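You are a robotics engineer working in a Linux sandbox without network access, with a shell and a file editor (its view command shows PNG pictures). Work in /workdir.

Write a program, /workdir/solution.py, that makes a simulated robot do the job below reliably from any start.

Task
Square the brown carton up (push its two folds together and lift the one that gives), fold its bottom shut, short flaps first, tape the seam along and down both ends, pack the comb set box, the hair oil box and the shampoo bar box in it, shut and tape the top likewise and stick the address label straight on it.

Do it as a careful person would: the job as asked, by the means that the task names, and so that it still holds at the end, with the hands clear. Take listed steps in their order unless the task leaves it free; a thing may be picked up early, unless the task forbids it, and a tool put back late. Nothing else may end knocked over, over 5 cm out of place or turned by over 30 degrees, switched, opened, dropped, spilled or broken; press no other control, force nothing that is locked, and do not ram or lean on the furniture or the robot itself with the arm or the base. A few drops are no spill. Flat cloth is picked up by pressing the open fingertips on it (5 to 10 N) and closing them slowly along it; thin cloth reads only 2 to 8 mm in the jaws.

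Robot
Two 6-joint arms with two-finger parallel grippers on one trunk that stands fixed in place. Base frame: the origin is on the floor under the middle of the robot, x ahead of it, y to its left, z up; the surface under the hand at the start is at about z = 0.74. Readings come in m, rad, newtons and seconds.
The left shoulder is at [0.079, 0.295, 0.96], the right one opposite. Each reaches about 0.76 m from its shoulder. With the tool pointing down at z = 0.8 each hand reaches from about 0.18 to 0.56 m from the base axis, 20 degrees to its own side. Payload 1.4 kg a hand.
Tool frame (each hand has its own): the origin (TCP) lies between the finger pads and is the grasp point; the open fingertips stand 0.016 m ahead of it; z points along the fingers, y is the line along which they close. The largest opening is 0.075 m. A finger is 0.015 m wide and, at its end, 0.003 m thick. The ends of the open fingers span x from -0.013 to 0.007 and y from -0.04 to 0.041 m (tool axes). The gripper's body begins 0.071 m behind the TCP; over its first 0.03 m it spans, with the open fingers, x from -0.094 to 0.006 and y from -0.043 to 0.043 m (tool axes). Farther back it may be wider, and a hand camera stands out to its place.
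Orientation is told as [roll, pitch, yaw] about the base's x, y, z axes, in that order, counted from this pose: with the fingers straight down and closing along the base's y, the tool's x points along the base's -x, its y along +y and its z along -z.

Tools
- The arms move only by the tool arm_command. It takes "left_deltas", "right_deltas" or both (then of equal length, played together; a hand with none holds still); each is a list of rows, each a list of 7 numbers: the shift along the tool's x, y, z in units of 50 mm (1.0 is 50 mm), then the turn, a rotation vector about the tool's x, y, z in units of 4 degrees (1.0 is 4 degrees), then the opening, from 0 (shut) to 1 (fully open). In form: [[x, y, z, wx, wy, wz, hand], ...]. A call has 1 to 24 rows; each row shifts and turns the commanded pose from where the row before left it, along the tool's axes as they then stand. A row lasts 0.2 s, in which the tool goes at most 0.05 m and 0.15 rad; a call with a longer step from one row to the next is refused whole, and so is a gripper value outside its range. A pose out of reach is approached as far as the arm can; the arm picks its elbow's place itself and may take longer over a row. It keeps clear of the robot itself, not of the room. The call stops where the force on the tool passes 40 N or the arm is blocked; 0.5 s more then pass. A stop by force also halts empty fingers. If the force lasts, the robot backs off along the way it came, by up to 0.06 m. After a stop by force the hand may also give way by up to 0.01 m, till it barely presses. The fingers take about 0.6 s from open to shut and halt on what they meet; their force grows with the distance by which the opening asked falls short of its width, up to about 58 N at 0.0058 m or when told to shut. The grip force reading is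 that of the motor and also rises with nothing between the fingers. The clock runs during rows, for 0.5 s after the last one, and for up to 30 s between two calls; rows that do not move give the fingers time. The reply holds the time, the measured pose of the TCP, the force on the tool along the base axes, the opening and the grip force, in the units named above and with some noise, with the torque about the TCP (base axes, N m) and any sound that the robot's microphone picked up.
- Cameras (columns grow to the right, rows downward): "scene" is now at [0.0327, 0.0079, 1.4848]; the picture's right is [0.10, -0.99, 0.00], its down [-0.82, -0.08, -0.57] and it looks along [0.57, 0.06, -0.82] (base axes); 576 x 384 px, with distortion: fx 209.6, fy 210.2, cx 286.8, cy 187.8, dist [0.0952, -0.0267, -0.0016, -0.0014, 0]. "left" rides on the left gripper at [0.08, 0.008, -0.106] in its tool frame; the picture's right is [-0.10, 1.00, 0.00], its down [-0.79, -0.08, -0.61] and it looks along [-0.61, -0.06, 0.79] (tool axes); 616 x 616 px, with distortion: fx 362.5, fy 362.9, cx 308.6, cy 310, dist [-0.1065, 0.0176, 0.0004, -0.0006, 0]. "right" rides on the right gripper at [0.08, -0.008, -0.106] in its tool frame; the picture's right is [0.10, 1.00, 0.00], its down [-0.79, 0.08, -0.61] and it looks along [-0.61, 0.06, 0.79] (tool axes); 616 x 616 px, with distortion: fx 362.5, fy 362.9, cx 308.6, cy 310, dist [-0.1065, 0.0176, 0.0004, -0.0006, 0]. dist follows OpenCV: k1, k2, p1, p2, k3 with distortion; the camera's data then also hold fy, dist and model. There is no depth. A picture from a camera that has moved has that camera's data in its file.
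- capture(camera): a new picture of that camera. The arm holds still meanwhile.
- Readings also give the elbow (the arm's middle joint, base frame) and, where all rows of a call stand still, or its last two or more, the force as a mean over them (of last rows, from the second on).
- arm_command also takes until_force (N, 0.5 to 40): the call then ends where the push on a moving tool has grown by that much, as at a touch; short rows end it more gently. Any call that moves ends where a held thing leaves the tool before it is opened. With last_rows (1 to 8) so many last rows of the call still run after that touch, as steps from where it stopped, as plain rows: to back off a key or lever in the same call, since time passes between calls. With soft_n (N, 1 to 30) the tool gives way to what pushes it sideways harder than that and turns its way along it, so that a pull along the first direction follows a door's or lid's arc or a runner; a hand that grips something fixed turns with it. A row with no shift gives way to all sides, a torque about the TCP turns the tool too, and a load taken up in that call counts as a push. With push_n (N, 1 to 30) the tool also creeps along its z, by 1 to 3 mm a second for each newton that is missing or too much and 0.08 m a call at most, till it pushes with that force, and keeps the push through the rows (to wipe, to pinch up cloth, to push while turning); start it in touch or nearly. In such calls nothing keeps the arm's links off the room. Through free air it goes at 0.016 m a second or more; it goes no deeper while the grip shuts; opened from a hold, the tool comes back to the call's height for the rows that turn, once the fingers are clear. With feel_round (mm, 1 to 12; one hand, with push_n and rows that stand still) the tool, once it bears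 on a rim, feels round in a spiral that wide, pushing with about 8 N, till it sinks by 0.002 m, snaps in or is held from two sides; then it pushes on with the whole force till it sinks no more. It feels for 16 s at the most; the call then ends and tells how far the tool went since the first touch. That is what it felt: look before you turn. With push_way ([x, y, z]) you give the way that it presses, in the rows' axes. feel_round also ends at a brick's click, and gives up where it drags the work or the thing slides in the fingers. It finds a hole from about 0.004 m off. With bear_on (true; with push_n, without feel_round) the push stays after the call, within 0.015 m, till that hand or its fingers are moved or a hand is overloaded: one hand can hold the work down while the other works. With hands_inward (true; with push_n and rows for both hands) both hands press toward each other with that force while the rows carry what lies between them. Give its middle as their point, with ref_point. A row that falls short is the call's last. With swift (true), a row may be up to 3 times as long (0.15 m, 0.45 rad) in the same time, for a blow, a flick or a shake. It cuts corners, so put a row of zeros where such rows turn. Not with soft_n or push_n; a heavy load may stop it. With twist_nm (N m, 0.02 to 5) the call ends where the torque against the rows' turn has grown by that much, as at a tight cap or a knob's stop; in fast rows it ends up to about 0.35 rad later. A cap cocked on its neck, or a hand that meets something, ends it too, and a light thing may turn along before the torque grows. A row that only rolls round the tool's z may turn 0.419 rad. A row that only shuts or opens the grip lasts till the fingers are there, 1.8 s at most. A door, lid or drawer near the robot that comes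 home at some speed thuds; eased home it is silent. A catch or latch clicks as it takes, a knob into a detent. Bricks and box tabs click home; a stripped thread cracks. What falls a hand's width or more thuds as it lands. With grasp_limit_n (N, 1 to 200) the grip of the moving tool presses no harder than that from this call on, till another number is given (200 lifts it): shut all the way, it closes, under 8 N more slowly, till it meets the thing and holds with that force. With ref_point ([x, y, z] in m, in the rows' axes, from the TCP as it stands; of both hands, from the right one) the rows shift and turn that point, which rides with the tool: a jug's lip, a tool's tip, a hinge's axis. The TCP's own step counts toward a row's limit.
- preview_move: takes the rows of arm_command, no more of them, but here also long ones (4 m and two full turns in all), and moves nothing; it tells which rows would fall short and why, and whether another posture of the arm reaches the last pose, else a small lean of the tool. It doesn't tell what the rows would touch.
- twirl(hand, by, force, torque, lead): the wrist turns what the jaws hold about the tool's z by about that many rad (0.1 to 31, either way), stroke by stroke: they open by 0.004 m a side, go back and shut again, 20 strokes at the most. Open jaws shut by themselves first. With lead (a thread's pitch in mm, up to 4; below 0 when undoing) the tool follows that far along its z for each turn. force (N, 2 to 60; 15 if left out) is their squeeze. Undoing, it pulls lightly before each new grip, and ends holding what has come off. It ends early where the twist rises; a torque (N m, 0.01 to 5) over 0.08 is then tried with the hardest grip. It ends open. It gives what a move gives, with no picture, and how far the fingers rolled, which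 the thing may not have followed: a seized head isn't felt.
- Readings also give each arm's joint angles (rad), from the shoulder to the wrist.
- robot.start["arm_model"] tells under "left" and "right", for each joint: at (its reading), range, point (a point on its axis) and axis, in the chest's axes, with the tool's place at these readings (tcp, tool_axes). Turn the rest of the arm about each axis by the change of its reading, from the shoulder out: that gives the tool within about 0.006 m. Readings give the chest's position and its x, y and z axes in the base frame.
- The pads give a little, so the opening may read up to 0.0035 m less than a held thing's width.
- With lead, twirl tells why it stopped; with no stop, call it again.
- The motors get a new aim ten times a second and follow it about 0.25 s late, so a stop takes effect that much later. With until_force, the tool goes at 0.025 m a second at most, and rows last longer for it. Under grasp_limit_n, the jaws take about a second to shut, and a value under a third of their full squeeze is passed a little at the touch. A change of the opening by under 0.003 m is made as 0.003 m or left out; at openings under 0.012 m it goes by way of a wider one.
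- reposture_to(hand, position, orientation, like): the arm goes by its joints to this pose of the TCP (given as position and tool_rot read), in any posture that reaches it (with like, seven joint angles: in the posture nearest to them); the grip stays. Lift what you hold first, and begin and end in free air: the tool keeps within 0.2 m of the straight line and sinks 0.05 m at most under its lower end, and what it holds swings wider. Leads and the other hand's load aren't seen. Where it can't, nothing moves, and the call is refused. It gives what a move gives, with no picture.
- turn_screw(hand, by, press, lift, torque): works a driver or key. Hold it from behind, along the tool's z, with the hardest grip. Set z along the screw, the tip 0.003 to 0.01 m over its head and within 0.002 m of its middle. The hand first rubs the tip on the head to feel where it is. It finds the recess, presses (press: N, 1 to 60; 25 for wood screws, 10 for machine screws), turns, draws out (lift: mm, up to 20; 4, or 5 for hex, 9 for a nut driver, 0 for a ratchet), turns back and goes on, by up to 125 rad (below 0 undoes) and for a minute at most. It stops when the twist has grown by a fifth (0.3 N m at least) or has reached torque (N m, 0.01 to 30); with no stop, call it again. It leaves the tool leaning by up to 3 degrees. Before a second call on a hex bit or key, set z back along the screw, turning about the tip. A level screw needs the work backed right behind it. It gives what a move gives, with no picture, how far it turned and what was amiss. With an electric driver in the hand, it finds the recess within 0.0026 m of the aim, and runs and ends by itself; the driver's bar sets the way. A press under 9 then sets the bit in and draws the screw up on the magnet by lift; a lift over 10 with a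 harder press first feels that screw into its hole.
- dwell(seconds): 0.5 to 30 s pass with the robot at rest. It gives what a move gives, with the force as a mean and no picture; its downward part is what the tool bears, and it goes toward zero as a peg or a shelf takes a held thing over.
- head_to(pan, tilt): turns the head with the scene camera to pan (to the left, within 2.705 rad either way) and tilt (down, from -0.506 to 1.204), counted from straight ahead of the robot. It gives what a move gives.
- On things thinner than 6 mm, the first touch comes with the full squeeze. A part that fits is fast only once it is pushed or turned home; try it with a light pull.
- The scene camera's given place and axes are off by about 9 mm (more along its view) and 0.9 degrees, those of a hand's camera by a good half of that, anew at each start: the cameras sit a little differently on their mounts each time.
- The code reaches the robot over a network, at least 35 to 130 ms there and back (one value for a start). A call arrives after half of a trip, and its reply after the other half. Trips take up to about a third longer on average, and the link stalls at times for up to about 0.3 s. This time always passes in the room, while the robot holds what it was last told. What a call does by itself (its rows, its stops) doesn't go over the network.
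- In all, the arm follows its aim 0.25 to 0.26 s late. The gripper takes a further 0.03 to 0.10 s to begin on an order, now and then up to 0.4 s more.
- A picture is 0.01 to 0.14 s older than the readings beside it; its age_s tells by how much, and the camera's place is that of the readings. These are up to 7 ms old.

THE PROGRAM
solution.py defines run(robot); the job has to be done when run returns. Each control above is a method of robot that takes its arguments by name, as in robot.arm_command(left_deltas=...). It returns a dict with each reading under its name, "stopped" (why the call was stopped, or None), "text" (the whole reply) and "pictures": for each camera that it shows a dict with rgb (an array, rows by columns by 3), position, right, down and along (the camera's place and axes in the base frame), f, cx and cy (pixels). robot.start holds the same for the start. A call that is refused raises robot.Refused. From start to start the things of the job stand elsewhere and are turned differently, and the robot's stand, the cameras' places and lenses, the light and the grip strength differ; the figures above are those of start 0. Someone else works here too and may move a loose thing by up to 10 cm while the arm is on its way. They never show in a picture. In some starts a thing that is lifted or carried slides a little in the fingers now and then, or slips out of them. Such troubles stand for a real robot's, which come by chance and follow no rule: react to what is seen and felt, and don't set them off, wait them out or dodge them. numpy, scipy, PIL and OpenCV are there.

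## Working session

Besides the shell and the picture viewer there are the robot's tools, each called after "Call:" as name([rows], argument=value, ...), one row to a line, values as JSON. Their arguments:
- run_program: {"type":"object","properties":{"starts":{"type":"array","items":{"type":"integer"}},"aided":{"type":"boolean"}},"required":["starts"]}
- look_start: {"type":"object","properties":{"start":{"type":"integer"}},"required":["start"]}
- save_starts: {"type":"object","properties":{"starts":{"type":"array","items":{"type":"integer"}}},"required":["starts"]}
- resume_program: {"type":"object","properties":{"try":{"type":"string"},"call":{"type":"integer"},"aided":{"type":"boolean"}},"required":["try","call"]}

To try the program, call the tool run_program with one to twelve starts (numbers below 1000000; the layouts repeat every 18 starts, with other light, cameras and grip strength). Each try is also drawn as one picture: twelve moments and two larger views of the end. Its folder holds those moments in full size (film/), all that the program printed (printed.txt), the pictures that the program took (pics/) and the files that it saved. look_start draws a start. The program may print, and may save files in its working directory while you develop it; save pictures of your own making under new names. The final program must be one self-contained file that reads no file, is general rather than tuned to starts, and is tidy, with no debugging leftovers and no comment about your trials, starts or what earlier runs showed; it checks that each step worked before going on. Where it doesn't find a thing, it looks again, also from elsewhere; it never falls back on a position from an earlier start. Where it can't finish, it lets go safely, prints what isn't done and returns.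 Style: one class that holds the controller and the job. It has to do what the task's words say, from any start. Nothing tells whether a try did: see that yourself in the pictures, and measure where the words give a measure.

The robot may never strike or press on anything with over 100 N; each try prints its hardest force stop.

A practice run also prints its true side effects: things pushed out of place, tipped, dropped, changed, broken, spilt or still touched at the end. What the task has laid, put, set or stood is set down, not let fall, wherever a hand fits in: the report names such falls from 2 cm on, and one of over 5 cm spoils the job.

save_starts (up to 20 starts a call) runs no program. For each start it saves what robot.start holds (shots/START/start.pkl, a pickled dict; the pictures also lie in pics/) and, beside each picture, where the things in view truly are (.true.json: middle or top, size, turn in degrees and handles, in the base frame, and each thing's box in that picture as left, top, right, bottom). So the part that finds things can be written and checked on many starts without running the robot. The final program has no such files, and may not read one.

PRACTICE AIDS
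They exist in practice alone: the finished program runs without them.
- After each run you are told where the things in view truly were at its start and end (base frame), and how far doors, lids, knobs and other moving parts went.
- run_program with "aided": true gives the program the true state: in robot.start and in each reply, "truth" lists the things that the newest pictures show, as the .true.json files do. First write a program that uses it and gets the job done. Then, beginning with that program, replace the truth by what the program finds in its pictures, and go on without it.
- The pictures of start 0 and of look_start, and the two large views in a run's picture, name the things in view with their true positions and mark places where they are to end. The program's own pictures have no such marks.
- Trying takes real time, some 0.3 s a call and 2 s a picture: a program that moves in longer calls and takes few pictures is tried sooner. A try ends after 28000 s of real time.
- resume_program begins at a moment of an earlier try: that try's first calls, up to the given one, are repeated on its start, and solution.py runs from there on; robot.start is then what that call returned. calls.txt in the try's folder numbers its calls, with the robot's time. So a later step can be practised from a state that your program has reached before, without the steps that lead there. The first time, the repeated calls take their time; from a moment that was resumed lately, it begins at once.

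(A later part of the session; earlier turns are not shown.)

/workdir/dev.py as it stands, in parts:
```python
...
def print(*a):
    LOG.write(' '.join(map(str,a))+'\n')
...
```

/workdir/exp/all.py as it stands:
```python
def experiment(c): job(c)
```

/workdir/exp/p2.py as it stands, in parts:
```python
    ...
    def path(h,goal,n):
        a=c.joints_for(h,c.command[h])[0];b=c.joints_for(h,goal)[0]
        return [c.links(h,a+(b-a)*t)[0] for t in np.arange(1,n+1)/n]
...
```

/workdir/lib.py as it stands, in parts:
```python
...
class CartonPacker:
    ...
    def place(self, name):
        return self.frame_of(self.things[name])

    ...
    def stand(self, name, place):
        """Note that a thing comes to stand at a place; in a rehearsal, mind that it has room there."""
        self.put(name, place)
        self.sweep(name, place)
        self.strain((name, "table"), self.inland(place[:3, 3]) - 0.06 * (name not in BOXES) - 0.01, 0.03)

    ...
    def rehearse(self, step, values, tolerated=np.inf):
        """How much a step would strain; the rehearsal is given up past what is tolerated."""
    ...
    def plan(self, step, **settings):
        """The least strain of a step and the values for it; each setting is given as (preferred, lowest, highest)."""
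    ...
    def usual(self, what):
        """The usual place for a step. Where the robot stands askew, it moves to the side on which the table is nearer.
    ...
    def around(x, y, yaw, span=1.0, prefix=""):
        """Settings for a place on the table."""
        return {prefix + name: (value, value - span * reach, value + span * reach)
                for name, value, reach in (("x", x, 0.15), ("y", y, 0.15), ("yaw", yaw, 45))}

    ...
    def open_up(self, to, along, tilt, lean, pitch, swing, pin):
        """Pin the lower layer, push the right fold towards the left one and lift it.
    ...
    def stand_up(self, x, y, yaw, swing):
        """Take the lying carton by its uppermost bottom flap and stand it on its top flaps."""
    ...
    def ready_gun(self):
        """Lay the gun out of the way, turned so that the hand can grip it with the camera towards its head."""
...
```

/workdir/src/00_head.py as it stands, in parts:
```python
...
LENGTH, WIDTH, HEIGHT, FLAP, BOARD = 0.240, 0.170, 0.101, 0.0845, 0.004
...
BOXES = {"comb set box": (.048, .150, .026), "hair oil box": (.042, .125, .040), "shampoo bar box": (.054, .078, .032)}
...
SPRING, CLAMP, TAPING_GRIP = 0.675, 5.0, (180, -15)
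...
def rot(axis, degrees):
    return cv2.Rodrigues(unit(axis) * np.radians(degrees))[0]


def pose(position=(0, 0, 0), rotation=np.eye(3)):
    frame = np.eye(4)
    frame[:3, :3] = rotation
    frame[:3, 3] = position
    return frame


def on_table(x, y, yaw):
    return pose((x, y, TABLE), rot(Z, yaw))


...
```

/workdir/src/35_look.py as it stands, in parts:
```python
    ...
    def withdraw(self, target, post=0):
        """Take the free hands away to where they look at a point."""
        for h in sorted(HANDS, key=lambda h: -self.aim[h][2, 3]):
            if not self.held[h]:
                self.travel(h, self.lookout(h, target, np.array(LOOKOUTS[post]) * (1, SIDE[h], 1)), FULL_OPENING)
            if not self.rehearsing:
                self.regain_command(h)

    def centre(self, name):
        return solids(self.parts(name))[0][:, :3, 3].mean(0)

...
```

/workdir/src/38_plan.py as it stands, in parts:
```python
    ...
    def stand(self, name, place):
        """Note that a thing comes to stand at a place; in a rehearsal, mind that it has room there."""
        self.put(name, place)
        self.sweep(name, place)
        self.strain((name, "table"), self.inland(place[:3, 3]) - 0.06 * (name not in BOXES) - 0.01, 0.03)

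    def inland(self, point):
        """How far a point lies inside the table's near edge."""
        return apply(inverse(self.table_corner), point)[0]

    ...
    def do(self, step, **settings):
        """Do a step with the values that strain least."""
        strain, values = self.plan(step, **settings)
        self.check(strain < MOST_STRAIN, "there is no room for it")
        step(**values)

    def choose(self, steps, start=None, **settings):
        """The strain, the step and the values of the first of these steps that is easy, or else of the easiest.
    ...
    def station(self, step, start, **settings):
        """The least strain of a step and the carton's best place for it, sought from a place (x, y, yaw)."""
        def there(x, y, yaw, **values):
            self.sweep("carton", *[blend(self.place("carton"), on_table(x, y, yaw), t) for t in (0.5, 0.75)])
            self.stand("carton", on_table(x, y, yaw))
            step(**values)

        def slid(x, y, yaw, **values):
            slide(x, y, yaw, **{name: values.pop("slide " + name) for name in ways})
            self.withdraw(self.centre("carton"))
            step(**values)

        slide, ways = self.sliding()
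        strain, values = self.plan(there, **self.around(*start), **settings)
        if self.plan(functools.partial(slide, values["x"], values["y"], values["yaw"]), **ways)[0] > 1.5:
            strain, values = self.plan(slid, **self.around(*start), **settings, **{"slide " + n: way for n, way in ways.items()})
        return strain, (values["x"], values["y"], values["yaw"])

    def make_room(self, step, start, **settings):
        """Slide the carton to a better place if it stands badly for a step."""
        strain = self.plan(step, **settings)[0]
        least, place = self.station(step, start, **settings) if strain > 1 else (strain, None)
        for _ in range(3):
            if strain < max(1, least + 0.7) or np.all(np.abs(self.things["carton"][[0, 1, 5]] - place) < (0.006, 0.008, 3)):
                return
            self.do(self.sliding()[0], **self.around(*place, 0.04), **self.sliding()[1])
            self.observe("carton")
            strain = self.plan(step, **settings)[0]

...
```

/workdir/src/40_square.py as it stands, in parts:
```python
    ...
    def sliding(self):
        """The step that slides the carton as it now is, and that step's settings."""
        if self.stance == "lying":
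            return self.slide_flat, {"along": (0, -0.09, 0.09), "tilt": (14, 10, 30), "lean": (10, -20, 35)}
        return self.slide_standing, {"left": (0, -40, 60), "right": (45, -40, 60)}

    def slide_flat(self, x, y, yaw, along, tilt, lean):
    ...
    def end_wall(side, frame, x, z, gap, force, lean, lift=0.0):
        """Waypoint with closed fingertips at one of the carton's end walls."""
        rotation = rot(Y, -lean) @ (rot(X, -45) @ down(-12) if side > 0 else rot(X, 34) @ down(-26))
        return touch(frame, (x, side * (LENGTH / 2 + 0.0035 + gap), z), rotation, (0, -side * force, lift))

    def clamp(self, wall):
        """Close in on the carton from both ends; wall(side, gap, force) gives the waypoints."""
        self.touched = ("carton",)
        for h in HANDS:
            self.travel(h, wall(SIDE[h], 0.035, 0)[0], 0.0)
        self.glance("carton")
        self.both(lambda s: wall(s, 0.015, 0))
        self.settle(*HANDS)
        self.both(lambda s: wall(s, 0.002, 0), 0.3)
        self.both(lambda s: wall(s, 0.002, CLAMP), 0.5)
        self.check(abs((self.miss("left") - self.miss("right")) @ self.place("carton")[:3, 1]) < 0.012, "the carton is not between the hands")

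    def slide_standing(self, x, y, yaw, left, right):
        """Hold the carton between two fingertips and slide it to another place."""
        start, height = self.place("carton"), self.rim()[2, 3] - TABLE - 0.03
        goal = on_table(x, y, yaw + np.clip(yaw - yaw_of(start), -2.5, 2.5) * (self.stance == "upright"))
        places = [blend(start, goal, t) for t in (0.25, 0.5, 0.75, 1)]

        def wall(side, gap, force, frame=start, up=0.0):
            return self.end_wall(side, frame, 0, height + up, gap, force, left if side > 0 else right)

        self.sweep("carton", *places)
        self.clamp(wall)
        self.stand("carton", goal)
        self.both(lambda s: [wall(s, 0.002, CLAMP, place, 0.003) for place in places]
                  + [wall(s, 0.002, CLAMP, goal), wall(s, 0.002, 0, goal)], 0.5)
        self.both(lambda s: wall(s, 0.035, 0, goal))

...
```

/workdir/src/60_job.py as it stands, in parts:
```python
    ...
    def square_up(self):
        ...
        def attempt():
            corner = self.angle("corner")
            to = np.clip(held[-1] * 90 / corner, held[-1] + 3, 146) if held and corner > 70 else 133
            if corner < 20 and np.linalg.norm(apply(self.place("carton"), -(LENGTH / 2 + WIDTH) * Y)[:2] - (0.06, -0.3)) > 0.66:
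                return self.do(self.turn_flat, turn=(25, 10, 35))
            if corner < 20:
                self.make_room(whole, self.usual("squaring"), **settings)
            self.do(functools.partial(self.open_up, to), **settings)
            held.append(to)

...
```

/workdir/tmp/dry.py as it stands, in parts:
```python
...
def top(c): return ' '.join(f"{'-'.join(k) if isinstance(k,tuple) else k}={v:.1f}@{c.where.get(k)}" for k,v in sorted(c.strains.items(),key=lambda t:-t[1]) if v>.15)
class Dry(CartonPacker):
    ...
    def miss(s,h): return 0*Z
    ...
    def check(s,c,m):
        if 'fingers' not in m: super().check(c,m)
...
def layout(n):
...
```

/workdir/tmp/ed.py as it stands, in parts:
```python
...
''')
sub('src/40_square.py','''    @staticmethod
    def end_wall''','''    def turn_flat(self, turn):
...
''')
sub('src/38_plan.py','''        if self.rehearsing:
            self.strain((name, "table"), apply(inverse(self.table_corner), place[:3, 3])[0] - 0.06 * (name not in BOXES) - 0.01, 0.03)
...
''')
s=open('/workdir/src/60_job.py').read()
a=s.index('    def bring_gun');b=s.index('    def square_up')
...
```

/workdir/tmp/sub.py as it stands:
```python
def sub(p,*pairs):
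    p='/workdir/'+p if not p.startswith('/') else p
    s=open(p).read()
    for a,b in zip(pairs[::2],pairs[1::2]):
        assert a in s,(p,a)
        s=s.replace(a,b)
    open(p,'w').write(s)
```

```bash
cd /workdir && cat src/10_motion.py src/15_travel.py
```

```text
    # ------------------------------------------------------------------ kinematics

    def reading(self, hand):
        turn = Rotation.from_euler("xyz", self.state[hand + "_tool_rot"]).as_matrix()
        return pose(self.state[hand + "_position"], turn @ TOOL_DOWN)

    def force(self, hand):
        return np.array(self.state[hand + "_contact_force"], float)

    def width(self, hand):
        return self.state[hand + "_gripper_width"]

    def links(self, hand, q):
        """Tool pose for joint angles, with a point and the axis of every joint."""
        side = SIDE[hand]
        offsets = ((0.06, 0.3 * side, 0), (0.02, 0, 0), (0, 0, 0.264), (-0.06, 0, 0.245), (0, 0, -0.074), (0, 0, 0))
        local_axes = (-side * Z, Y, Y, Y, side * X, side * Z)
        point, turn, points, axes = self.chest, np.eye(3), [], []
        for offset, axis, angle in zip(offsets, local_axes, q - (0, 0, 0, np.pi, np.pi / 2, 0)):
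            point = point + turn @ offset
            points.append(point)
            axes.append(turn @ axis)
            turn = turn @ cv2.Rodrigues(axis * angle)[0]
        turn = turn @ TOOL_DOWN
        return pose(point + turn @ (0.044, 0, 0.1663), turn), np.array(points), np.array(axes)

    def joints_for(self, hand, frame):
        """Joint angles for a tool pose and their least distance from a limit (negative: out of reach)."""
        side = SIDE[hand]
        wrist = apply(frame, (-0.044, 0, -0.1663)) - self.chest - (0.06, 0.3 * side, 0)
        azimuth = np.arctan2(wrist[1], wrist[0])
        c, s = np.cos(azimuth), np.sin(azimuth)
        m = np.array([[c, s, 0], [-s, c, 0], [0, 0, 1]]) @ frame[:3, :3] @ TOOL_DOWN
        pitch = np.pi + np.arctan2(m[0, 2], m[2, 2])
        if pitch > 1.7 * np.pi:
            pitch -= 2 * np.pi
        sway = -np.arcsin(np.clip(m[1, 2], -1, 1))
        roll = np.arctan2(m[1, 0], m[1, 1])
        out = np.hypot(wrist[0], wrist[1]) - 0.02 - 0.074 * np.sin(pitch)
        up = wrist[2] - 0.074 * np.cos(pitch)
        upper, fore = 0.264, np.hypot(0.245, 0.06)
        cosine = (out ** 2 + up ** 2 - upper ** 2 - fore ** 2) / (2 * upper * fore)
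        bend = np.arccos(np.clip(cosine, -1, 1))
        shoulder = np.arctan2(out, up) - np.arctan2(fore * np.sin(bend), upper + fore * np.cos(bend))
        elbow = bend + np.arctan2(0.06, 0.245)
        q = np.array([-side * azimuth, shoulder, elbow, pitch - shoulder - elbow, np.pi / 2 + side * sway, side * roll])
        margin = min(np.min(q - JOINT_LOW), np.min(JOINT_HIGH - q), 4 * (0.985 - cosine))
        return q, margin

    def torques(self, hand, q, *loads):
        """Joint torques from forces, each given with its point of attack in the tool's frame."""
        frame, points, axes = self.links(hand, q)
        return np.sum(axes * sum(np.cross(apply(frame, at) - points, force) for force, at in loads), axis=1)

    def sag(self, hand, q):
        """How far the weight of the hand and its load bends each joint beyond its reading."""
        weight, centre = self.load[hand]
        return JOINT_FLEX * self.torques(hand, q, (-11.0 * Z, (-0.04, 0, -0.13)), (-weight * Z, centre))

    def true_pose(self, hand, q, errors=None):
        errors = self.errors[hand] if errors is None else errors
        return shifted(self.links(hand, q + errors[:6] + self.sag(hand, q))[0], errors[6:9])

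    def motor_angles(self, hand, frame):
        """Joint readings at which the tool truly has this pose."""
        q = self.joints_for(hand, shifted(frame, -self.errors[hand][6:9]))[0]
        return q - self.errors[hand][:6] - self.sag(hand, q)

    def tool(self, hand):
        return self.true_pose(hand, self.joints_for(hand, self.reading(hand))[0])

    def reach(self, hand, frames):
        """The least margin to the joints' limits over these tool poses."""
        worst = np.inf
        for frame in frames:
            q, margin = self.joints_for(hand, shifted(frame, -self.errors[hand][6:9]))
            q = q - self.errors[hand][:6]
            worst = min(worst, margin, np.min(q - JOINT_LOW), np.min(JOINT_HIGH - q))
        return worst

    def balls(self, hand, frame, opening, loaded=True):
        """Centres and radii of balls that fill an arm, from the fingertips to the upper arm."""
        q = self.joints_for(hand, frame)[0]
        _, points, axes = self.links(hand, q)
        finger = FINGER_BALLS + (0, max(opening, self.size(self.held[hand])[0]) / 2, 0, 0)
        on_tool = np.vstack([finger, finger * (1, -1, 1, 1), HAND_BALLS] + [self.carried[hand]] * loaded)
        shoulder, elbow, fore, wrist = points[1:5]
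        motor = wrist + np.outer(WRIST_BALLS[:, 0], SIDE[hand] * axes[4]) + np.outer(WRIST_BALLS[:, 1], unit(fore - wrist))
        arm = np.vstack([np.linspace(fore, elbow, 6), np.linspace(elbow, shoulder, 6)[1:4]])
        radii = np.r_[on_tool[:, 3], WRIST_BALLS[:, 2], .042, .032, .03, .032, .04, .045, .04, .04, .04]
        return np.vstack([apply(frame, on_tool[:, :3]), motor, arm]), radii

    def body_gap(self, hand, frame, arm):
        """Spare room between an arm's balls and the trunk, the head's column and the arm's own foot.

        The robot also minds that room itself, at the pose that it takes itself to have.
        """
        def gap(centres, radii):
            trunk = distances(centres, *solids([(pose(TRUNK[0]), TRUNK[1])]))[:, 0]
            column = np.hypot(centres[:, 0] + 0.04, centres[:, 1]) - 0.025
            from_foot = centres - (0.06, 0.3 * SIDE[hand], 0.965)
            foot = np.linalg.norm(np.c_[from_foot[:, :2], np.maximum(from_foot[:, 2], 0)], axis=1) - 0.055
            return np.min((np.minimum.reduce([trunk, column, foot]) - radii)[:-8])

        if gap(*arm) > 0.06:
            return gap(*arm) - self.leeway
        centres, radii = self.balls(hand, self.commanded(hand, frame), self.opening[hand], False)
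        return min(gap(*arm), gap(centres, radii + self.leeway - 0.009 * (np.arange(len(radii)) < 2 * len(FINGER_BALLS))))

    @staticmethod
    def gap_between(one, other):
        return np.min(np.linalg.norm(one[0][:, None] - other[0], axis=2) - one[1][:, None] - other[1])

    # ------------------------------------------------------------------ motion

    def call(self, name, **arguments):
        if self.rehearsing:
            return self.state
        try:
            reply = getattr(self.robot, name)(**arguments)
        except self.robot.Refused as refusal:
            raise Failed(f"the robot refused a call ({refusal})") from None
        self.sounds += "".join(line for line in reply["text"].splitlines() if line.startswith("heard"))
        if "time_s" in reply:
            self.state = reply
        return reply

    def check(self, condition, complaint):
        if not (condition or self.rehearsing):
            raise Failed(complaint)

    def wait(self, seconds):
        self.call("dwell", seconds=seconds)

    def grip(self, hand, opening, force=200):
        """Work the fingers alone, and wait till they are there."""
        self.opening[hand] = opening
        self.send({hand + "_deltas": [[0] * 6 + [opening / FULL_OPENING]], "grasp_limit_n": force})

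    def both(self, path, speed=1.0):
        """Move both hands, each along the path that a function gives for its side."""
        self.move(path(SIDE["left"]), path(SIDE["right"]), speed)

    def move(self, left=None, right=None, speed=1.0):
        """Lead the hands through waypoints.

        A waypoint is a tool pose, an opening (m), a force for the fingertips to exert (N), or a tuple of these.
        """
        paths = {h: p if isinstance(p, list) else [p] for h, p in zip(HANDS, (left, right)) if p is not None}
        rows = {h: [] for h in paths}
        at = {h: (self.opening[h], self.push[h], self.aim[h]) for h in paths}
        for i in range(max(map(len, paths.values()))):
            goals, count = {h: list(at[h]) for h in paths}, 1
            for h, path in paths.items():
                entry = path[min(i, len(path) - 1)]
                for part in entry if isinstance(entry, tuple) else (entry,):
                    goals[h][np.ndim(part)] = part
                size = max(np.linalg.norm(goals[h][2][:3, 3] - at[h][2][:3, 3]) / 0.035,
                           np.linalg.norm(turn_between(at[h][2], goals[h][2])) / 0.11)
                size += np.linalg.norm(goals[h][1] - at[h][1]) / 6
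                count = max(count, int(np.ceil(size / (2.5 if self.rehearsing else speed) - 1e-6)))
            for h in paths:
                for t in np.arange(1, count + 1) / count:
                    rows[h].append((goals[h][0], at[h][1] + t * (goals[h][1] - at[h][1]), blend(at[h][2], goals[h][2], t)))
            at = goals
        (self.judge if self.rehearsing else self.play)(rows)

    def play(self, rows):
        """Send rows of (opening, force, pose)."""
        for first in range(0, len(next(iter(rows.values()))), 24):
            deltas, sent = {h + "_deltas": [] for h in rows}, {h: [] for h in rows}
            for h, listed in rows.items():
                before = self.motor_angles(h, self.aim[h])
                for self.opening[h], self.push[h], self.aim[h] in listed[first:first + 24]:
                    q = self.motor_angles(h, self.aim[h])
                    self.drag[h] = np.clip(self.drag[h] + 2 * (q - before), -JOINT_FRICTION, JOINT_FRICTION)
                    deltas[h + "_deltas"].append(self.row(h, q))
                    sent[h].append((self.opening[h], self.push[h], self.command[h]))
                    before = q
            self.send(deltas, sent)

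    def send(self, deltas, sent=None):
        """Make a call of rows. Where it is cut short, work out from what was sent how the robot is now commanded."""
        reply = self.call("arm_command", **deltas)
        why = reply["stopped"] or "".join(re.findall(".*out of reach.*", reply["text"]))
        if not why:
            return
        row = re.search(r"row (\d+)", why)
        for h in sent if sent and row else ():
            self.opening[h], self.push[h], self.command[h] = sent[h][min(int(row[1]), len(sent[h])) - 1]
        for h in HANDS:
            if reply["stopped"]:
                self.command[h], self.push[h], self.astray = self.reading(h), np.zeros(3), set()
            elif f"{h} hand" in why:
                self.command[h] = self.links(h, self.pushing(h, self.joints_for(h, self.reading(h))[0]))[0]
                self.astray.add(h)
            if reply["stopped"] or h + "_deltas" in deltas:
                self.aim[h], self.drag[h] = self.tool(h), np.zeros(6)
        self.leeway += 0.002 * ("would meet" in why)
        raise Failed(f"the arms were stopped ({why.split(';')[0]})")

    def pushing(self, hand, q):
        """The joint angles to command, for the soft joints to bear the load and exert the force at these."""
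        weight, centre = self.load[hand]
        return q + self.torques(hand, q, (self.push[hand], self.working_point[hand]), (weight * Z, centre)) / JOINT_STIFFNESS

    def row(self, hand, q):
        """The row that commands these joint readings, with allowance for friction and for the force to exert."""
        q = self.pushing(hand, q) + self.drag[hand]
        frame = self.links(hand, np.clip(q, JOINT_LOW + 0.002, JOINT_HIGH - 0.002))[0]
        shift = apply(inverse(self.command[hand]), frame[:3, 3])
        turn = turn_between(self.command[hand], frame)
        part = 1 / max(1.0, np.linalg.norm(shift) / 0.049, np.linalg.norm(turn) / 0.148)
        self.command[hand] = blend(self.command[hand], frame, part)
        opening = np.clip(self.opening[hand] / FULL_OPENING, 0, 1)
        return [float(v) for v in (*(part * shift / 0.05), *(part * np.degrees(turn) / 4), opening)]

    def commanded(self, hand, frame):
        """The pose that the robot takes itself to be told, for the tool to have this one."""
        return self.links(hand, self.pushing(hand, self.motor_angles(hand, frame)))[0]

    def follow(self, hand, path, slack, complaint, speed=1.0):
        """Lead a hand through waypoints, as long as it keeps up with them."""
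        for waypoint in path:
            self.move(**{hand: waypoint}, speed=speed)
            self.check(np.linalg.norm(self.miss(hand)) < slack, complaint)

    def miss(self, hand):
        """Where the working point is, counted from where it is meant to be."""
        if self.rehearsing:
            return np.zeros(3)
        return apply(self.tool(hand), self.working_point[hand]) - apply(self.aim[hand], self.working_point[hand])

    def settle(self, *hands, tolerance=0.0012):
        """In free air, take up what the joints' friction has left of the last motion."""
        for _ in range(4):
            off = [h for h in hands if np.linalg.norm(self.miss(h)) > tolerance]
            if not off:
                return
            deltas = {}
            for h in off:
                wanted = self.motor_angles(h, self.aim[h])
                lag = wanted - self.joints_for(h, self.reading(h))[0]
                self.drag[h] = np.clip(self.drag[h] + lag, -JOINT_FRICTION - 0.03, JOINT_FRICTION + 0.03)
                deltas[h + "_deltas"] = [self.row(h, wanted)]
            self.send(deltas)


    # ------------------------------------------------------------------ ways through free air

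    def by_joints(self, hand, start, end):
        """Tool poses on the way that turns every joint evenly, from one set of angles to another."""
        count = int(np.abs(start - end).max() / 0.095) + 1
        return (self.true_pose(hand, start + (end - start) * t) for t in np.arange(1, count + 1) / count)

    def way(self, hand, goal, opening):
        """Joint angles that lead to a goal clear of everything known, or None. A tree of ways grows from each end."""
        other, boxes, ends = HANDS[hand == "left"], self.surroundings(), (self.aim[hand], goal)
        other = self.balls(other, self.aim[other], self.opening[other])

        def gaps(frame):
            centres, radii = self.balls(hand, frame, opening)
            return np.r_[self.gap_between((centres, radii), other) - self.leeway, self.body_gap(hand, frame, (centres, radii)),
                         np.min(distances(centres, *boxes) - radii[:, None], axis=0)]

        def clear(frame):
            needed = [gap + 0.1 * max(0.02, np.linalg.norm(frame[:3, 3] - end[:3, 3])) - 0.005 for gap, end in zip(tight, ends)]
            return np.all(gaps(frame) > np.minimum(np.minimum(*needed), 0.022))

        def free(start, end):
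            return all(map(clear, self.by_joints(hand, start, end)))

        tight, chance = [gaps(end) for end in ends], np.random.default_rng(0)
        trees = [[[self.motor_angles(hand, end)]] for end in ends]
        for i in range(2500):
            branch = trees[i % 2][chance.integers(len(trees[i % 2]))]
            if i:
                stride = chance.choice((0.04, 0.1, 0.25))
                frame = self.true_pose(hand, branch[-1] + chance.normal(size=6) * stride * chance.integers(2))
                frame = shifted(frame, (chance.normal(size=3) + 0.7 * Z) * stride / 4)
                q = self.motor_angles(hand, frame)
                if self.reach(hand, [frame]) < 0.04 or not free(branch[-1], q):
                    continue
                branch = branch + [q]
                trees[i % 2].append(branch)
            facing = min(trees[1 - i % 2], key=lambda b: np.linalg.norm(b[-1] - branch[-1]))
            if free(branch[-1], facing[-1]):
                stops = (branch + facing[::-1])[::-1 if i % 2 else 1]
                for k in range(len(stops) - 2, 0, -1):
                    if free(stops[k - 1], stops[k + 1]):
                        del stops[k]
                return stops
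        return None

    def travel(self, hand, goal, opening=None):
        """Go to a pose through free air, with a short halt at each bend of the way."""
        opening = self.opening[hand] if opening is None else opening
        if self.rehearsing:
            return self.judge({hand: [(opening, 0 * Z, goal)]})
        for tries_left in (2, 1, 0):
            narrow = min(opening, self.opening[hand])
            stops = self.way(hand, goal, narrow)
            self.check(stops, f"the {hand} arm finds no free way")
            legs = [list(self.by_joints(hand, start, end)) for start, end in zip(stops, stops[1:])]
            path = [frame for leg in legs for frame in leg + leg[-1:]][:-2]
            try:
                return self.move(**{hand: [(frame, narrow, 0 * Z) for frame in path] + [(goal, opening, 0 * Z)]}, speed=1.25)
            except Failed:
                if self.state["stopped"] or not tries_left:
                    raise

    def regain_command(self, hand):
        """A pose out of reach leaves the robot with a command that is not known; tell it the present one outright."""
        frame = self.command[hand]
        lag = self.joints_for(hand, frame)[0] - self.pushing(hand, self.joints_for(hand, self.reading(hand))[0])
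        if hand not in self.astray and np.abs(lag).max() < 0.045:
            return
        with contextlib.suppress(Failed):
            self.call("reposture_to", hand=hand, position=frame[:3, 3].tolist(), like=self.state[hand + "_joint angles"],
                      orientation=Rotation.from_matrix(frame[:3, :3] @ TOOL_DOWN).as_euler("xyz").tolist())
            self.astray.discard(hand)
```

```bash
cd /workdir && cat src/35_look.py | head -80; cat > tmp/t7.py <<'E'
import sys;sys.path.insert(0,'/workdir/tmp');sys.argv=['x']
from dry import *
c=layout(7);c.ready_gun()
settings = {"along": (-0.042, -0.09, 0.05), "tilt": (25, 10, 30), "lean": (28, 0, 40), "pitch": (48, 44, 61), "swing": (10, 0, 35),"pin": (-0.02, -0.021, 0.03)}
def whole(**values):
    c.open_up(133, **values); c.withdraw(c.centre("carton")); c.stand_up(*c.usual("upside down"), 35)
print(c.plan(whole,**settings),top(c))
def there(x,y,yaw,**v):
    c.stand('carton',on_table(x,y,yaw));whole(**v)
print(c.rehearse(there,dict(x=.47,y=-.04,yaw=0,**{k:v[0] for k,v in settings.items()})),top(c))
for span in(.3,.5,1):
    t=time.time();print(span,c.plan(there,**c.around(*c.usual('squaring'),span),**settings),top(c),time.time()-t)
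E
python3 tmp/t7.py
```

```text
    # ------------------------------------------------------------------ keeping track of things

    def within_reach(self, hand, frame):
        """A pose near this one that keeps well off the joints' limits."""
        q = np.clip(self.motor_angles(hand, frame), JOINT_LOW + (0.12, 0.12, 0.5, 0.12, 0.12, 0.12), JOINT_HIGH - 0.12)
        return self.true_pose(hand, q)

    def lookout(self, hand, target, wrist):
        """A pose with the wrist at a place, from which a hand's camera sees a point."""
        rotation = tool_axes(target - wrist + 0.07 * Z, -Z - 0.5 * X) @ rot(Y, 18)
        return self.within_reach(hand, pose(wrist + rotation @ (0.044, 0, 0.1663), rotation))

    def withdraw(self, target, post=0):
        """Take the free hands away to where they look at a point."""
        for h in sorted(HANDS, key=lambda h: -self.aim[h][2, 3]):
            if not self.held[h]:
                self.travel(h, self.lookout(h, target, np.array(LOOKOUTS[post]) * (1, SIDE[h], 1)), FULL_OPENING)
            if not self.rehearsing:
                self.regain_command(h)

    def centre(self, name):
        return solids(self.parts(name))[0][:, :3, 3].mean(0)

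    def spreads(self, name):
        """How far each number of a thing's state may be off."""
        if name in self.held.values():
            return np.array([0.006] * 3 + [4.0] * 3)
        if name != "carton":
            return np.pad(ON_TABLE, (0, len(self.things[name]) - 6))
        return np.r_[ON_TABLE, 8 if self.stance == "lying" else 2, 0, [12 * (self.stance in STANDING)] * 3]

    def rough_fit(self, name, views):
        """Shift, turn and bend a thing till it best covers its colour in the views."""
        evidence = [(2.0 * self.patches(v, v["rgb"][::2, ::2], self.colours[name]) - 1) * self.clear_of_robot(v)[::2, ::2] for v in views]
        start, spreads = self.things[name], self.spreads(name)
        free = np.flatnonzero(spreads)
        flap = free >= ANGLES["near"]

        def state(x):
            return start + spreads * (x @ np.eye(len(start))[free])

        def cost(x, _):
            frames, sizes = solids(self.parts(name, state(x)))
            corners = np.array([apply(f, CORNERS * s) for f, s in zip(frames, sizes)])
            covered = 0
            for view, colour in zip(views, evidence):
                mask = np.zeros(colour.shape, np.uint8)
                for pixels in self.project(view, corners):
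                    cv2.fillConvexPoly(mask, cv2.convexHull(np.clip(pixels * 8, -8e4, 8e4).astype(np.int32)), 1, shift=4)
                covered += colour[mask > 0].sum()
            return np.abs(x) @ np.where(flap, 10, 3) - covered

        low, high = (np.where(flap, (limit - start[free]) / spreads[free], span) for limit, span in ((-30, -5), (110, 5)))
        self.things[name] = state(minimise(cost, np.zeros(len(free)), low, high, finest=0.015)[0])

    def near_flap(self, views):
        """The near flap stands before the carton's own brown, so its angle is told by the contrast along its edges."""
        angles, parts, score = np.arange(max(-20, self.angle("near") - 56), 81, 2), self.parts("carton"), 0
        span = parts.pop(1)[1][1]
        others = solids(parts + sum(self.obstacles("carton").values(), []))
        edge = [(0, y * span, FLAP) for y in np.linspace(-0.45, 0.45, 14)] + [(0, y * span, z) for y in (-0.5, 0.5) for z in (0.045, 0.06, 0.075)]
        points, beside = (np.vstack([apply(self.hinge("near", a), edge + step * np.repeat([Y, Z], (14, 6), 0)) for a in angles])
                          for step in (0, 0.004))
        for view in views:
            origin, pixels, radius = view["frame"][:3, 3], self.project(view, points), 2 if view["camera"] == "scene" else 4
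            normals = (self.project(view, beside) - pixels)[:, ::-1] * (1, -1)
            normals /= np.linalg.norm(normals, axis=1, keepdims=True) + 1e-9
            rgb, clear = self.sample(view, pixels[:, None] + np.arange(-radius, radius + 1)[:, None] * normals[:, None])
            ranges, light = np.linalg.norm(points - origin, axis=1), np.log(rgb.sum(2) + 30)
            in_sight = clear.all(1) & (first_hit(origin, (points - origin) / ranges[:, None], *others) > ranges - 0.01)
            contrast = np.minimum(5 * np.abs(light[:, 2:] - light[:, :-2]).max(1), 1)
            score += (in_sight * (contrast - 0.4)).reshape(len(angles), -1).sum(1)
        score = score - 3 * np.minimum(np.abs(angles - self.angle("near")) / 15, 1)
        return angles[score.argmax()] if score.max() > 6 else self.angle("near")

    def locate(self, name, views):
        """Correct a thing's state from views; returns the part of its outline that was found."""
        self.rough_fit(name, views)
        if name == "carton" and self.stance in STANDING:
   moved('move_gun', 0, 'then') [ 0.427 -0.514 44.47   3.683 10.647  4.15 ]
(1.4980054559892295, {'along': -0.03310391560938518, 'tilt': 24.336666318641207, 'lean': 23.76669996614775, 'pitch': 51.67744992368121, 'swing': 8.702484843638192, 'pin': -0.01741669152698636}) carton-feeder=1.5@open_up+40
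4.06072780497794 left-body=2.9@press+1 carton-label=0.9@open_up+40 carton-feeder=0.3@open_up+40
0.3 (0.17846580428405334, {'x': 0.4647273324036497, 'y': -0.040281574880015415, 'yaw': 6.417880327585232, 'along': -0.03907506477172362, 'tilt': 24.744693967023004, 'lean': 21.99814978466505, 'pitch': 54.31384750758786, 'swing': 5.150341949117234, 'pin': -0.021})  15.934171438217163
0.5 (0.5588172163396206, {'x': 0.47914717687784797, 'y': -0.0413398923001904, 'yaw': 9.905247236823055, 'along': -0.04311726206862953, 'tilt': 25.19999911838562, 'lean': 27.938072732902672, 'pitch': 48.860880308925424, 'swing': 10.285233767036283, 'pin': -0.02065649691973891}) carton-label=0.2@open_up+40 right-reach=0.2@stand_up+11 26.890537977218628
1 (0.03163179579704613, {'x': 0.4855694047173965, 'y': -0.07044907792435706, 'yaw': 30.583389971841992, 'along': -0.04579210073728439, 'tilt': 24.86719265957721, 'lean': 27.944882150210823, 'pitch': 47.735443408023684, 'swing': 20.731021969074753, 'pin': -0.021})  11.48142147064209
```

```bash
cd /workdir && cat > /tmp/e.py <<'E'
import sys;sys.path.insert(0,'/workdir/tmp')
from sub import sub
sub('src/38_plan.py',
'''        self.strain((name, "table"), self.inland(place[:3, 3]) - 0.06 * (name not in BOXES) - 0.01, 0.03)
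''','''        margin = self.inland(place[:3, 3]) - (0.01 if name in BOXES else 0.05)
        self.strain((name, "table"), min(margin, 8 * margin), 0.05)
''',
'''        slide, ways = self.sliding()
        strain, values = self.plan(there, **self.around(*start), **settings)
        if self.plan(functools.partial(slide, values["x"], values["y"], values["yaw"]), **ways)[0] > 1.5:
            strain, values = self.plan(slid, **self.around(*start), **settings, **{"slide " + n: way for n, way in ways.items()})
        return strain, (values["x"], values["y"], values["yaw"])
''','''        (slides, ways), found = self.sliding(), []
        for span in (0.3, 1.0):
            strain, values = self.plan(there, **self.around(*start, span), **settings)
            hardship, slide, _ = self.choose(slides, **self.around(values["x"], values["y"], values["yaw"], 0.04), **ways)
            if hardship > 1.5:
                strain, values = self.plan(slid, **self.around(*start, span), **settings, **{"slide " + n: way for n, way in ways.items()})
            found.append((strain, (values["x"], values["y"], values["yaw"])))
            if strain < 0.5:
                break
        return min(found)
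''',
'''            self.do(self.sliding()[0], **self.around(*place, 0.04), **self.sliding()[1])
''','''            slides, ways = self.sliding()
            ways.update(self.around(*place, 0.04))
            self.do(self.choose(slides, **ways)[1], **ways)
''')
sub('src/40_square.py',
'''        """The step that slides the carton as it now is, and that step's settings."""
        if self.stance == "lying":
            return self.slide_flat, {"along": (0, -0.09, 0.09), "tilt": (14, 10, 30), "lean": (10, -20, 35)}
        return self.slide_standing, {"left": (0, -40, 60), "right": (45, -40, 60)}
''','''        """The steps that can slide the carton as it now is, and their settings."""
        if self.stance == "lying":
            return [self.slide_flat], {"along": (0, -0.09, 0.09), "tilt": (14, 10, 30), "lean": (10, -20, 35)}
        return [functools.partial(self.slide_standing, across) for across in (0, 1)], {"left": (0, -40, 60), "right": (45, -40, 60)}
''',
'''        self.check(abs((self.miss("left") - self.miss("right")) @ self.place("carton")[:3, 1]) < 0.012, "the carton is not between the hands")
''','''        self.check(abs((self.miss("left") - self.miss("right")) @ self.push["left"]) < 0.012 * CLAMP, "the carton is not between the hands")
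''',
'''    def slide_standing(self, x, y, yaw, left, right):
        """Hold the carton between two fingertips and slide it to another place."""
''','''    def slide_standing(self, across, x, y, yaw, left, right):
        """Hold the carton between two fingertips, by its ends or across, and slide it to another place."""
''',
'''            return self.end_wall(side, frame, 0, height + up, gap, force, left if side > 0 else right)
''','''            frame, gap = frame @ pose(rotation=rot(Z, -90 * across)), gap - across * (LENGTH - WIDTH) / 2
            return self.end_wall(side, frame, 0, height + up, gap, force, left if side > 0 else right)
''')
sub('src/60_job.py','(0.06, -0.3)) > 0.66','(0.06, -0.3)) > 0.7')
E
python3 /tmp/e.py && ./build.sh exp/all.py && (timeout 570 python3 -u tmp/dry.py 7 > tmp/d7n.txt 2>&1 &) ; timeout 570 python3 -u tmp/dry.py 4 > tmp/d4.txt 2>&1; cat tmp/d7n.txt tmp/d4.txt
```

```text
LAYOUT 7 [ 0.482 -0.048 -4.194] gun [ 0.518 -0.421 -5.025]
   moved('move_gun', 0, 'then') [ 0.44  -0.536 44.226  0.913 16.372 -2.624]
   slide_flat [ 0.    14.    10.     0.465 -0.04   6.418]
   stand_up [ 0.421 -0.057 12.178 30.   ]
   slide_standing(0,) [ 0.    60.     0.421 -0.072 48.152]
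   lay('right',) [ 0.44  -0.536 44.226  0.   ]
   roll [ 0.468 -0.078 13.06 ]
   roll [ 0.411 -0.047  5.178]
     station whole(0,) 3.33 [ 0.423 -0.034  5.094]  5s
     station whole(180,) 5.65 [0.404 0.01  6.673]  11s
     station drawn 1648.51 [ 0.409 -0.059  2.571]  6s
   slide_standing(0,) [ 0.    45.     0.399 -0.082 -1.357]
   drawn [ 0.05  51.58   0.    17.288  1.27 ]
   slide_standing(0,) [ 0.    45.     0.451 -0.132  6.178]
   slide_standing(0,) [-13.988  57.886   0.432  -0.08   47.483]
   lay('right',) [ 0.44  -0.536 44.226  0.   ]
   moved('move_gun', 0, None) [ 0.518 -0.421 -5.025 13.     0.   ]
   148s
LAYOUT 4 [ 0.444  0.286 56.299] gun [ 0.744  0.015 48.061]
   moved('move_gun', 0, 'then') 2.76 {'to_x': 0.723, 'to_y': -0.23, 'to_yaw': -46.0, 'tilt': 23.0, 'lean': 55.0, 'lift_tilt': -22.0} right-reach=1.2@grip_gun+9 gun-table=1.0@lay+17 right-tilt=0.4@take_gun+3 right-table=0.2@grip_gun+14 4s
   turn_flat [25.]
     station whole 255.65 [0.544 0.103 6.984] carton-gun=0.5@slide_flat+10 30s
   slide_flat 0.53 {'along': -0.06, 'tilt': 14.0, 'lean': 35.0, 'x': 0.544, 'y': 0.103, 'yaw': 7.0} carton-gun=0.5@slide_flat+10 2s
   stand_up [ 0.454  0.12   4.596 54.308]
     station whole 12.79 [ 0.456  0.054 27.441] carton-table=1.0@slide_standing+12 143s
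   slide_standing(0,) 1.00 {'left': 3.0, 'right': 45.0, 'x': 0.461, 'y': 0.059, 'yaw': 27.0} carton-table=1.0@slide_standing+12 3s
   slide_standing(0,) [-0.215 52.809  0.469  0.079 43.381]
   slide_standing(0,) [-0.215 52.809  0.48   0.075 19.527]
     station armed 16.93 [ 0.468  0.059 46.693] arms=18.5@lead+1 carton-table=0.9@slide_standing+12 87s
   slide_standing(0,) 0.73 {'left': -1.0, 'right': 59.0, 'x': 0.469, 'y': 0.061, 'yaw': 47.0} carton-table=0.7@slide_standing+12 3s
   take_gun(180, -15) 1.57 {'tilt': 13.0} right-reach=1.5@grip_gun+9 0s
   tape_seam(6.5,) 18.02 {'midway': -0.045, 'slope': 89.0} arms=17.4@lead+1 left-reach=0.7@tape_seam+37 6s
   lay('right',) [  0.697  -0.157 -44.861  14.531]
     station roll 29.90 [ 0.477  0.087 13.392]  58s
   roll 29.47 {'to_x': 0.44, 'to_y': 0.152, 'to_yaw': 13.0} carton-table=27.1@roll_over+23 left-reach=1.8@roll_over+25 right-reach=0.6@roll_over+25 12s
   roll [0.448 0.135 8.337]
     station whole(0,) 6.39 [ 0.493  0.085 12.775]  13s
     station whole(180,) 4.82 [ 0.49   0.093 12.318]  14s
     station drawn 12.29 [0.495 0.095 5.364]  26s
```

```bash
cd /workdir; (python3 -u tmp/dry.py 0,1,2,3,5,6,8,9 13 1.0 > tmp/da.txt 2>&1 &) ; python3 -u tmp/dry.py 17,10,11,12,13,14,15,16 13 1.0 > tmp/db.txt 2>&1; sleep 100; echo done
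```

```text
Still running in the background as job /tmp/bash_jobs.1000/dc83b09ea253 (pid 16959).
```

```bash
cd /workdir && sed -n 80,140p src/35_look.py; cat src/30_survey.py; cat exp/drops.py
```

```text
        if name == "carton" and self.stance in STANDING:
            self.fit({name: self.spreads(name)}, views, (6, 4))
            self.bend(near=self.near_flap(views))
        agreement, count = self.fit({name: self.spreads(name)}, views, (6, 4, 3))[name]
        if name == "carton":
            self.bend(far=min(self.angle("far"), 90))
        return agreement * min(1, count / 25)

    def tipped(self, name):
        """The states of a thing that lies on another of its sides."""
        x, y, z, roll, _, yaw, *size = self.things[name]
        if name == "gun":
            return [np.array([x, y, 2 * TABLE + GUN_HEIGHT - z, 180 - abs(roll), 0, yaw])]
        sizes = [s for s in itertools.permutations(size) if s[0] < s[1] and s[2] < 0.1 and s != tuple(size)] if name in BOXES else []
        return [np.r_[x, y, TABLE + s[2] / 2, 0, 0, yaw, s] for s in sizes]

    def observe(self, name):
        """Look at a thing and correct its state. Where it is not as expected, it may be as last seen, elsewhere or tipped."""
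        guesses = [(self.stance, self.things[name])]
        stance, state = self.last_seen[name]
        if not np.array_equal(state, self.things[name]):
            guesses.append((stance if name == "carton" else self.stance, state))
        target, views, half = self.centre(name), [], 180 if name == "gun" else 90
        tries = [*itertools.product(((), range(-32, 33, 4), range(36, 2 * half - 35, 4)), guesses),
                 *[(range(-half, half, 4), (self.stance, state)) for state in self.tipped(name)]]
        for post in range(len(LOOKOUTS)):
            self.withdraw(target, post)
            if name in self.held.values():
                return
            views += self.looks(*CAMERAS)
            found = []
            for turns, (self.stance, self.things[name]) in tries:
                if turns:
                    self.search(name, views, self.things[name][5] + turns)
                found.append((self.locate(name, views) - 0.03 * bool(turns), self.stance, self.things[name]))
                if found[-1][0] > 0.65:
                    break
            agreement, self.stance, self.things[name] = max(found, key=lambda f: f[0])
            if agreement > 0.55 - 0.05 * post:
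                self.last_seen[name] = self.stance, self.things[name]
                return
            target = self.centre(name)
            self.stance, self.things[name] = guesses[0]
        raise Failed(f"the {name} is not to be found")

    def glance(self, name):
        """With the hands about to touch a thing, make sure that it still stands where it was seen."""
        if self.rehearsing:
            return
        views, before = self.looks(*CAMERAS), self.things[name]
        in_sight = sum(self.outline(v, name, 4, self.colours[name])[0] for v in views)
        agreement = self.locate(name, views)
        change = np.abs(self.things[name] - before)
        if in_sight > 25 and (agreement < 0.2 or np.hypot(*change[:2]) > 0.012 or change[5] > 8):
            raise Failed(f"the {name} has been moved")
        if name == "carton" or agreement < 0.45:
            self.things[name] = before

    # ------------------------------------------------------------------ the room

    def survey(self):
        """Look at the table from all sides, calibrate the robot on those views and find everything."""
        views = []
        for angles in (REST,) + SURVEY + (REST,):
            self.move(**{h: [(f, FULL_OPENING) for f in self.by_joints(h, self.motor_angles(h, self.aim[h]), np.radians(angles))]
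                         for h in HANDS}, speed=1.25)
            views += self.looks(*(CAMERAS if angles in (REST, SURVEY[1], SURVEY[4], SURVEY[8]) else HANDS))
        self.balance(views)
        self.calibrate(views)
        self.things["carton"] = np.r_[0, 0, TABLE, 0, 0, 0, 2, np.zeros(4)]
        self.search("carton", views, range(-88, 90, 4))
        for name, height in [("gun", 0), ("label", 0.075)] + [(n, size[2] / 2) for n, size in BOXES.items()]:
            self.things[name] = np.r_[0, 0, TABLE + height, 0, 0, 0, BOXES.get(name, ())]
            self.search(name, views, self.things["carton"][5] + np.arange(-90, 270 if name == "gun" else 90, 5))
            self.rough_fit(name, views[::3])
        spreads = {n: np.pad(ON_TABLE, (0, len(state) - 6)) for n, state in self.things.items()}
        self.fit(spreads, views, (8, 4))
        self.note_feeder()
        seen = self.fit(spreads, views, (6, 4, 3), cameras=True)
        self.note_feeder()
        self.map_room(views)
        self.last_seen = {name: (self.stance, state) for name, state in self.things.items()}
        for name, (agreement, _) in seen.items():
            if agreement < 0.55:
                self.observe(name)
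        self.note_feeder()

    def note_feeder(self):
        self.fixtures["feeder"] = self.place("label") @ pose(FEEDER[0]), FEEDER[1]

    def map_room(self, views):
        """Find the table's corner by the side wall, and the things that have to be left alone."""
        cells, heading = self.grid(*MAP, TABLE), self.things["carton"][5]
        frames, sizes = self.surroundings()
        taken = distances(cells.reshape(-1, 3), frames, sizes + (0, 0, 0.15)).min(1).reshape(cells.shape[:2]) < 0.015
        table = np.where(taken, 1, self.top_view(views, ("table",), TABLE)).astype(np.float32)
        table[(cells[..., 0] < 0.17) & (np.abs(cells[..., 1]) < 0.44)] = -0.5
        near, bins, best = np.linalg.norm(cells[..., :2], axis=2) < 0.8, np.arange(-1, 1, CELL), (-np.inf,)
        for yaw in np.arange(-25, 26) + np.round(heading):
            local = cells[near] @ rot(Z, yaw)
            sums = np.histogram2d(-local[:, 0], local[:, 1], bins, weights=table[near] - 0.1)[0].cumsum(0).cumsum(1)
            i, j = np.unravel_index(sums.argmax(), sums.shape)
            best = max(best, (sums[i, j], yaw, -bins[i + 1], bins[j + 1]))
        self.table_corner = on_table(0, 0, best[1]) @ pose((*best[2:], 0))
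        self.fixtures["table"] = self.table_corner @ pose((1, -1, -0.1)), (2.02, 2, 0.2)
        self.fixtures["wall"] = self.table_corner @ pose((0, 0.1, 0)), (4, 0.2, 2)

        width, length, lean = LEAFLET
        x, y, _ = np.moveaxis(self.grid(*[(-0.26, 0.261)] * 2, 0), 2, 0)
        sheet = (x > 0) & (x < 0.07) & (np.abs(y) < width / 2)
        template = 2.0 * sheet - ((x > -0.04) & (x < 0.07) & (np.abs(y) < width / 2 + 0.03))
        taken |= np.any(apply(inverse(self.table_corner), cells)[..., :2] * (1, -1) < (0.15, 0), axis=2)
        evidence = np.where(taken, 0, self.top_view(views, ("white",), TABLE) - table + 0.5).astype(np.float32) / 2
        score, *foot = self.best_match(evidence, template, best[1] + np.arange(-30, 31, 2))
        if score > 0.2:
            self.fixtures["leaflet"] = on_table(*foot) @ pose(rotation=rot(Y, lean)) @ pose((0.04, 0, length / 2)), (0.09, width + 0.02, length)

        cloth = (self.top_view(views, ("yellow",), TABLE + 0.015) > 0).astype(np.uint8)
        for contour in cv2.findContours(cloth, cv2.RETR_EXTERNAL, cv2.CHAIN_APPROX_NONE)[0]:
            if cv2.contourArea(contour) * CELL ** 2 > 0.004:
                centre, size, yaw = cv2.minAreaRect(cells[contour[:, 0, 1], contour[:, 0, 0], :2].astype(np.float32))
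                self.fixtures[f"cloth {len(self.fixtures)}"] = on_table(*centre, yaw), (*size, 0.07)

def experiment(c):
    p=c.robot.start['pictures']['scene']['position'];key=round(p[0]*1e4)+round(p[1]*1e4)*10000
    if key not in [740381, 1560232, 2050282, 1840240]:
        r=np.random.default_rng(abs(key));box=int(r.integers(3));c.drops=sorted([(int(r.choice([4,10])),'gun',int(r.choice([2,2,3,4,7,10,14,18]))),(6+box,list(BOXES)[box],int(r.choice([2,2,2,3])))])
    print('DROPS',c.drops)
    job(c)
```

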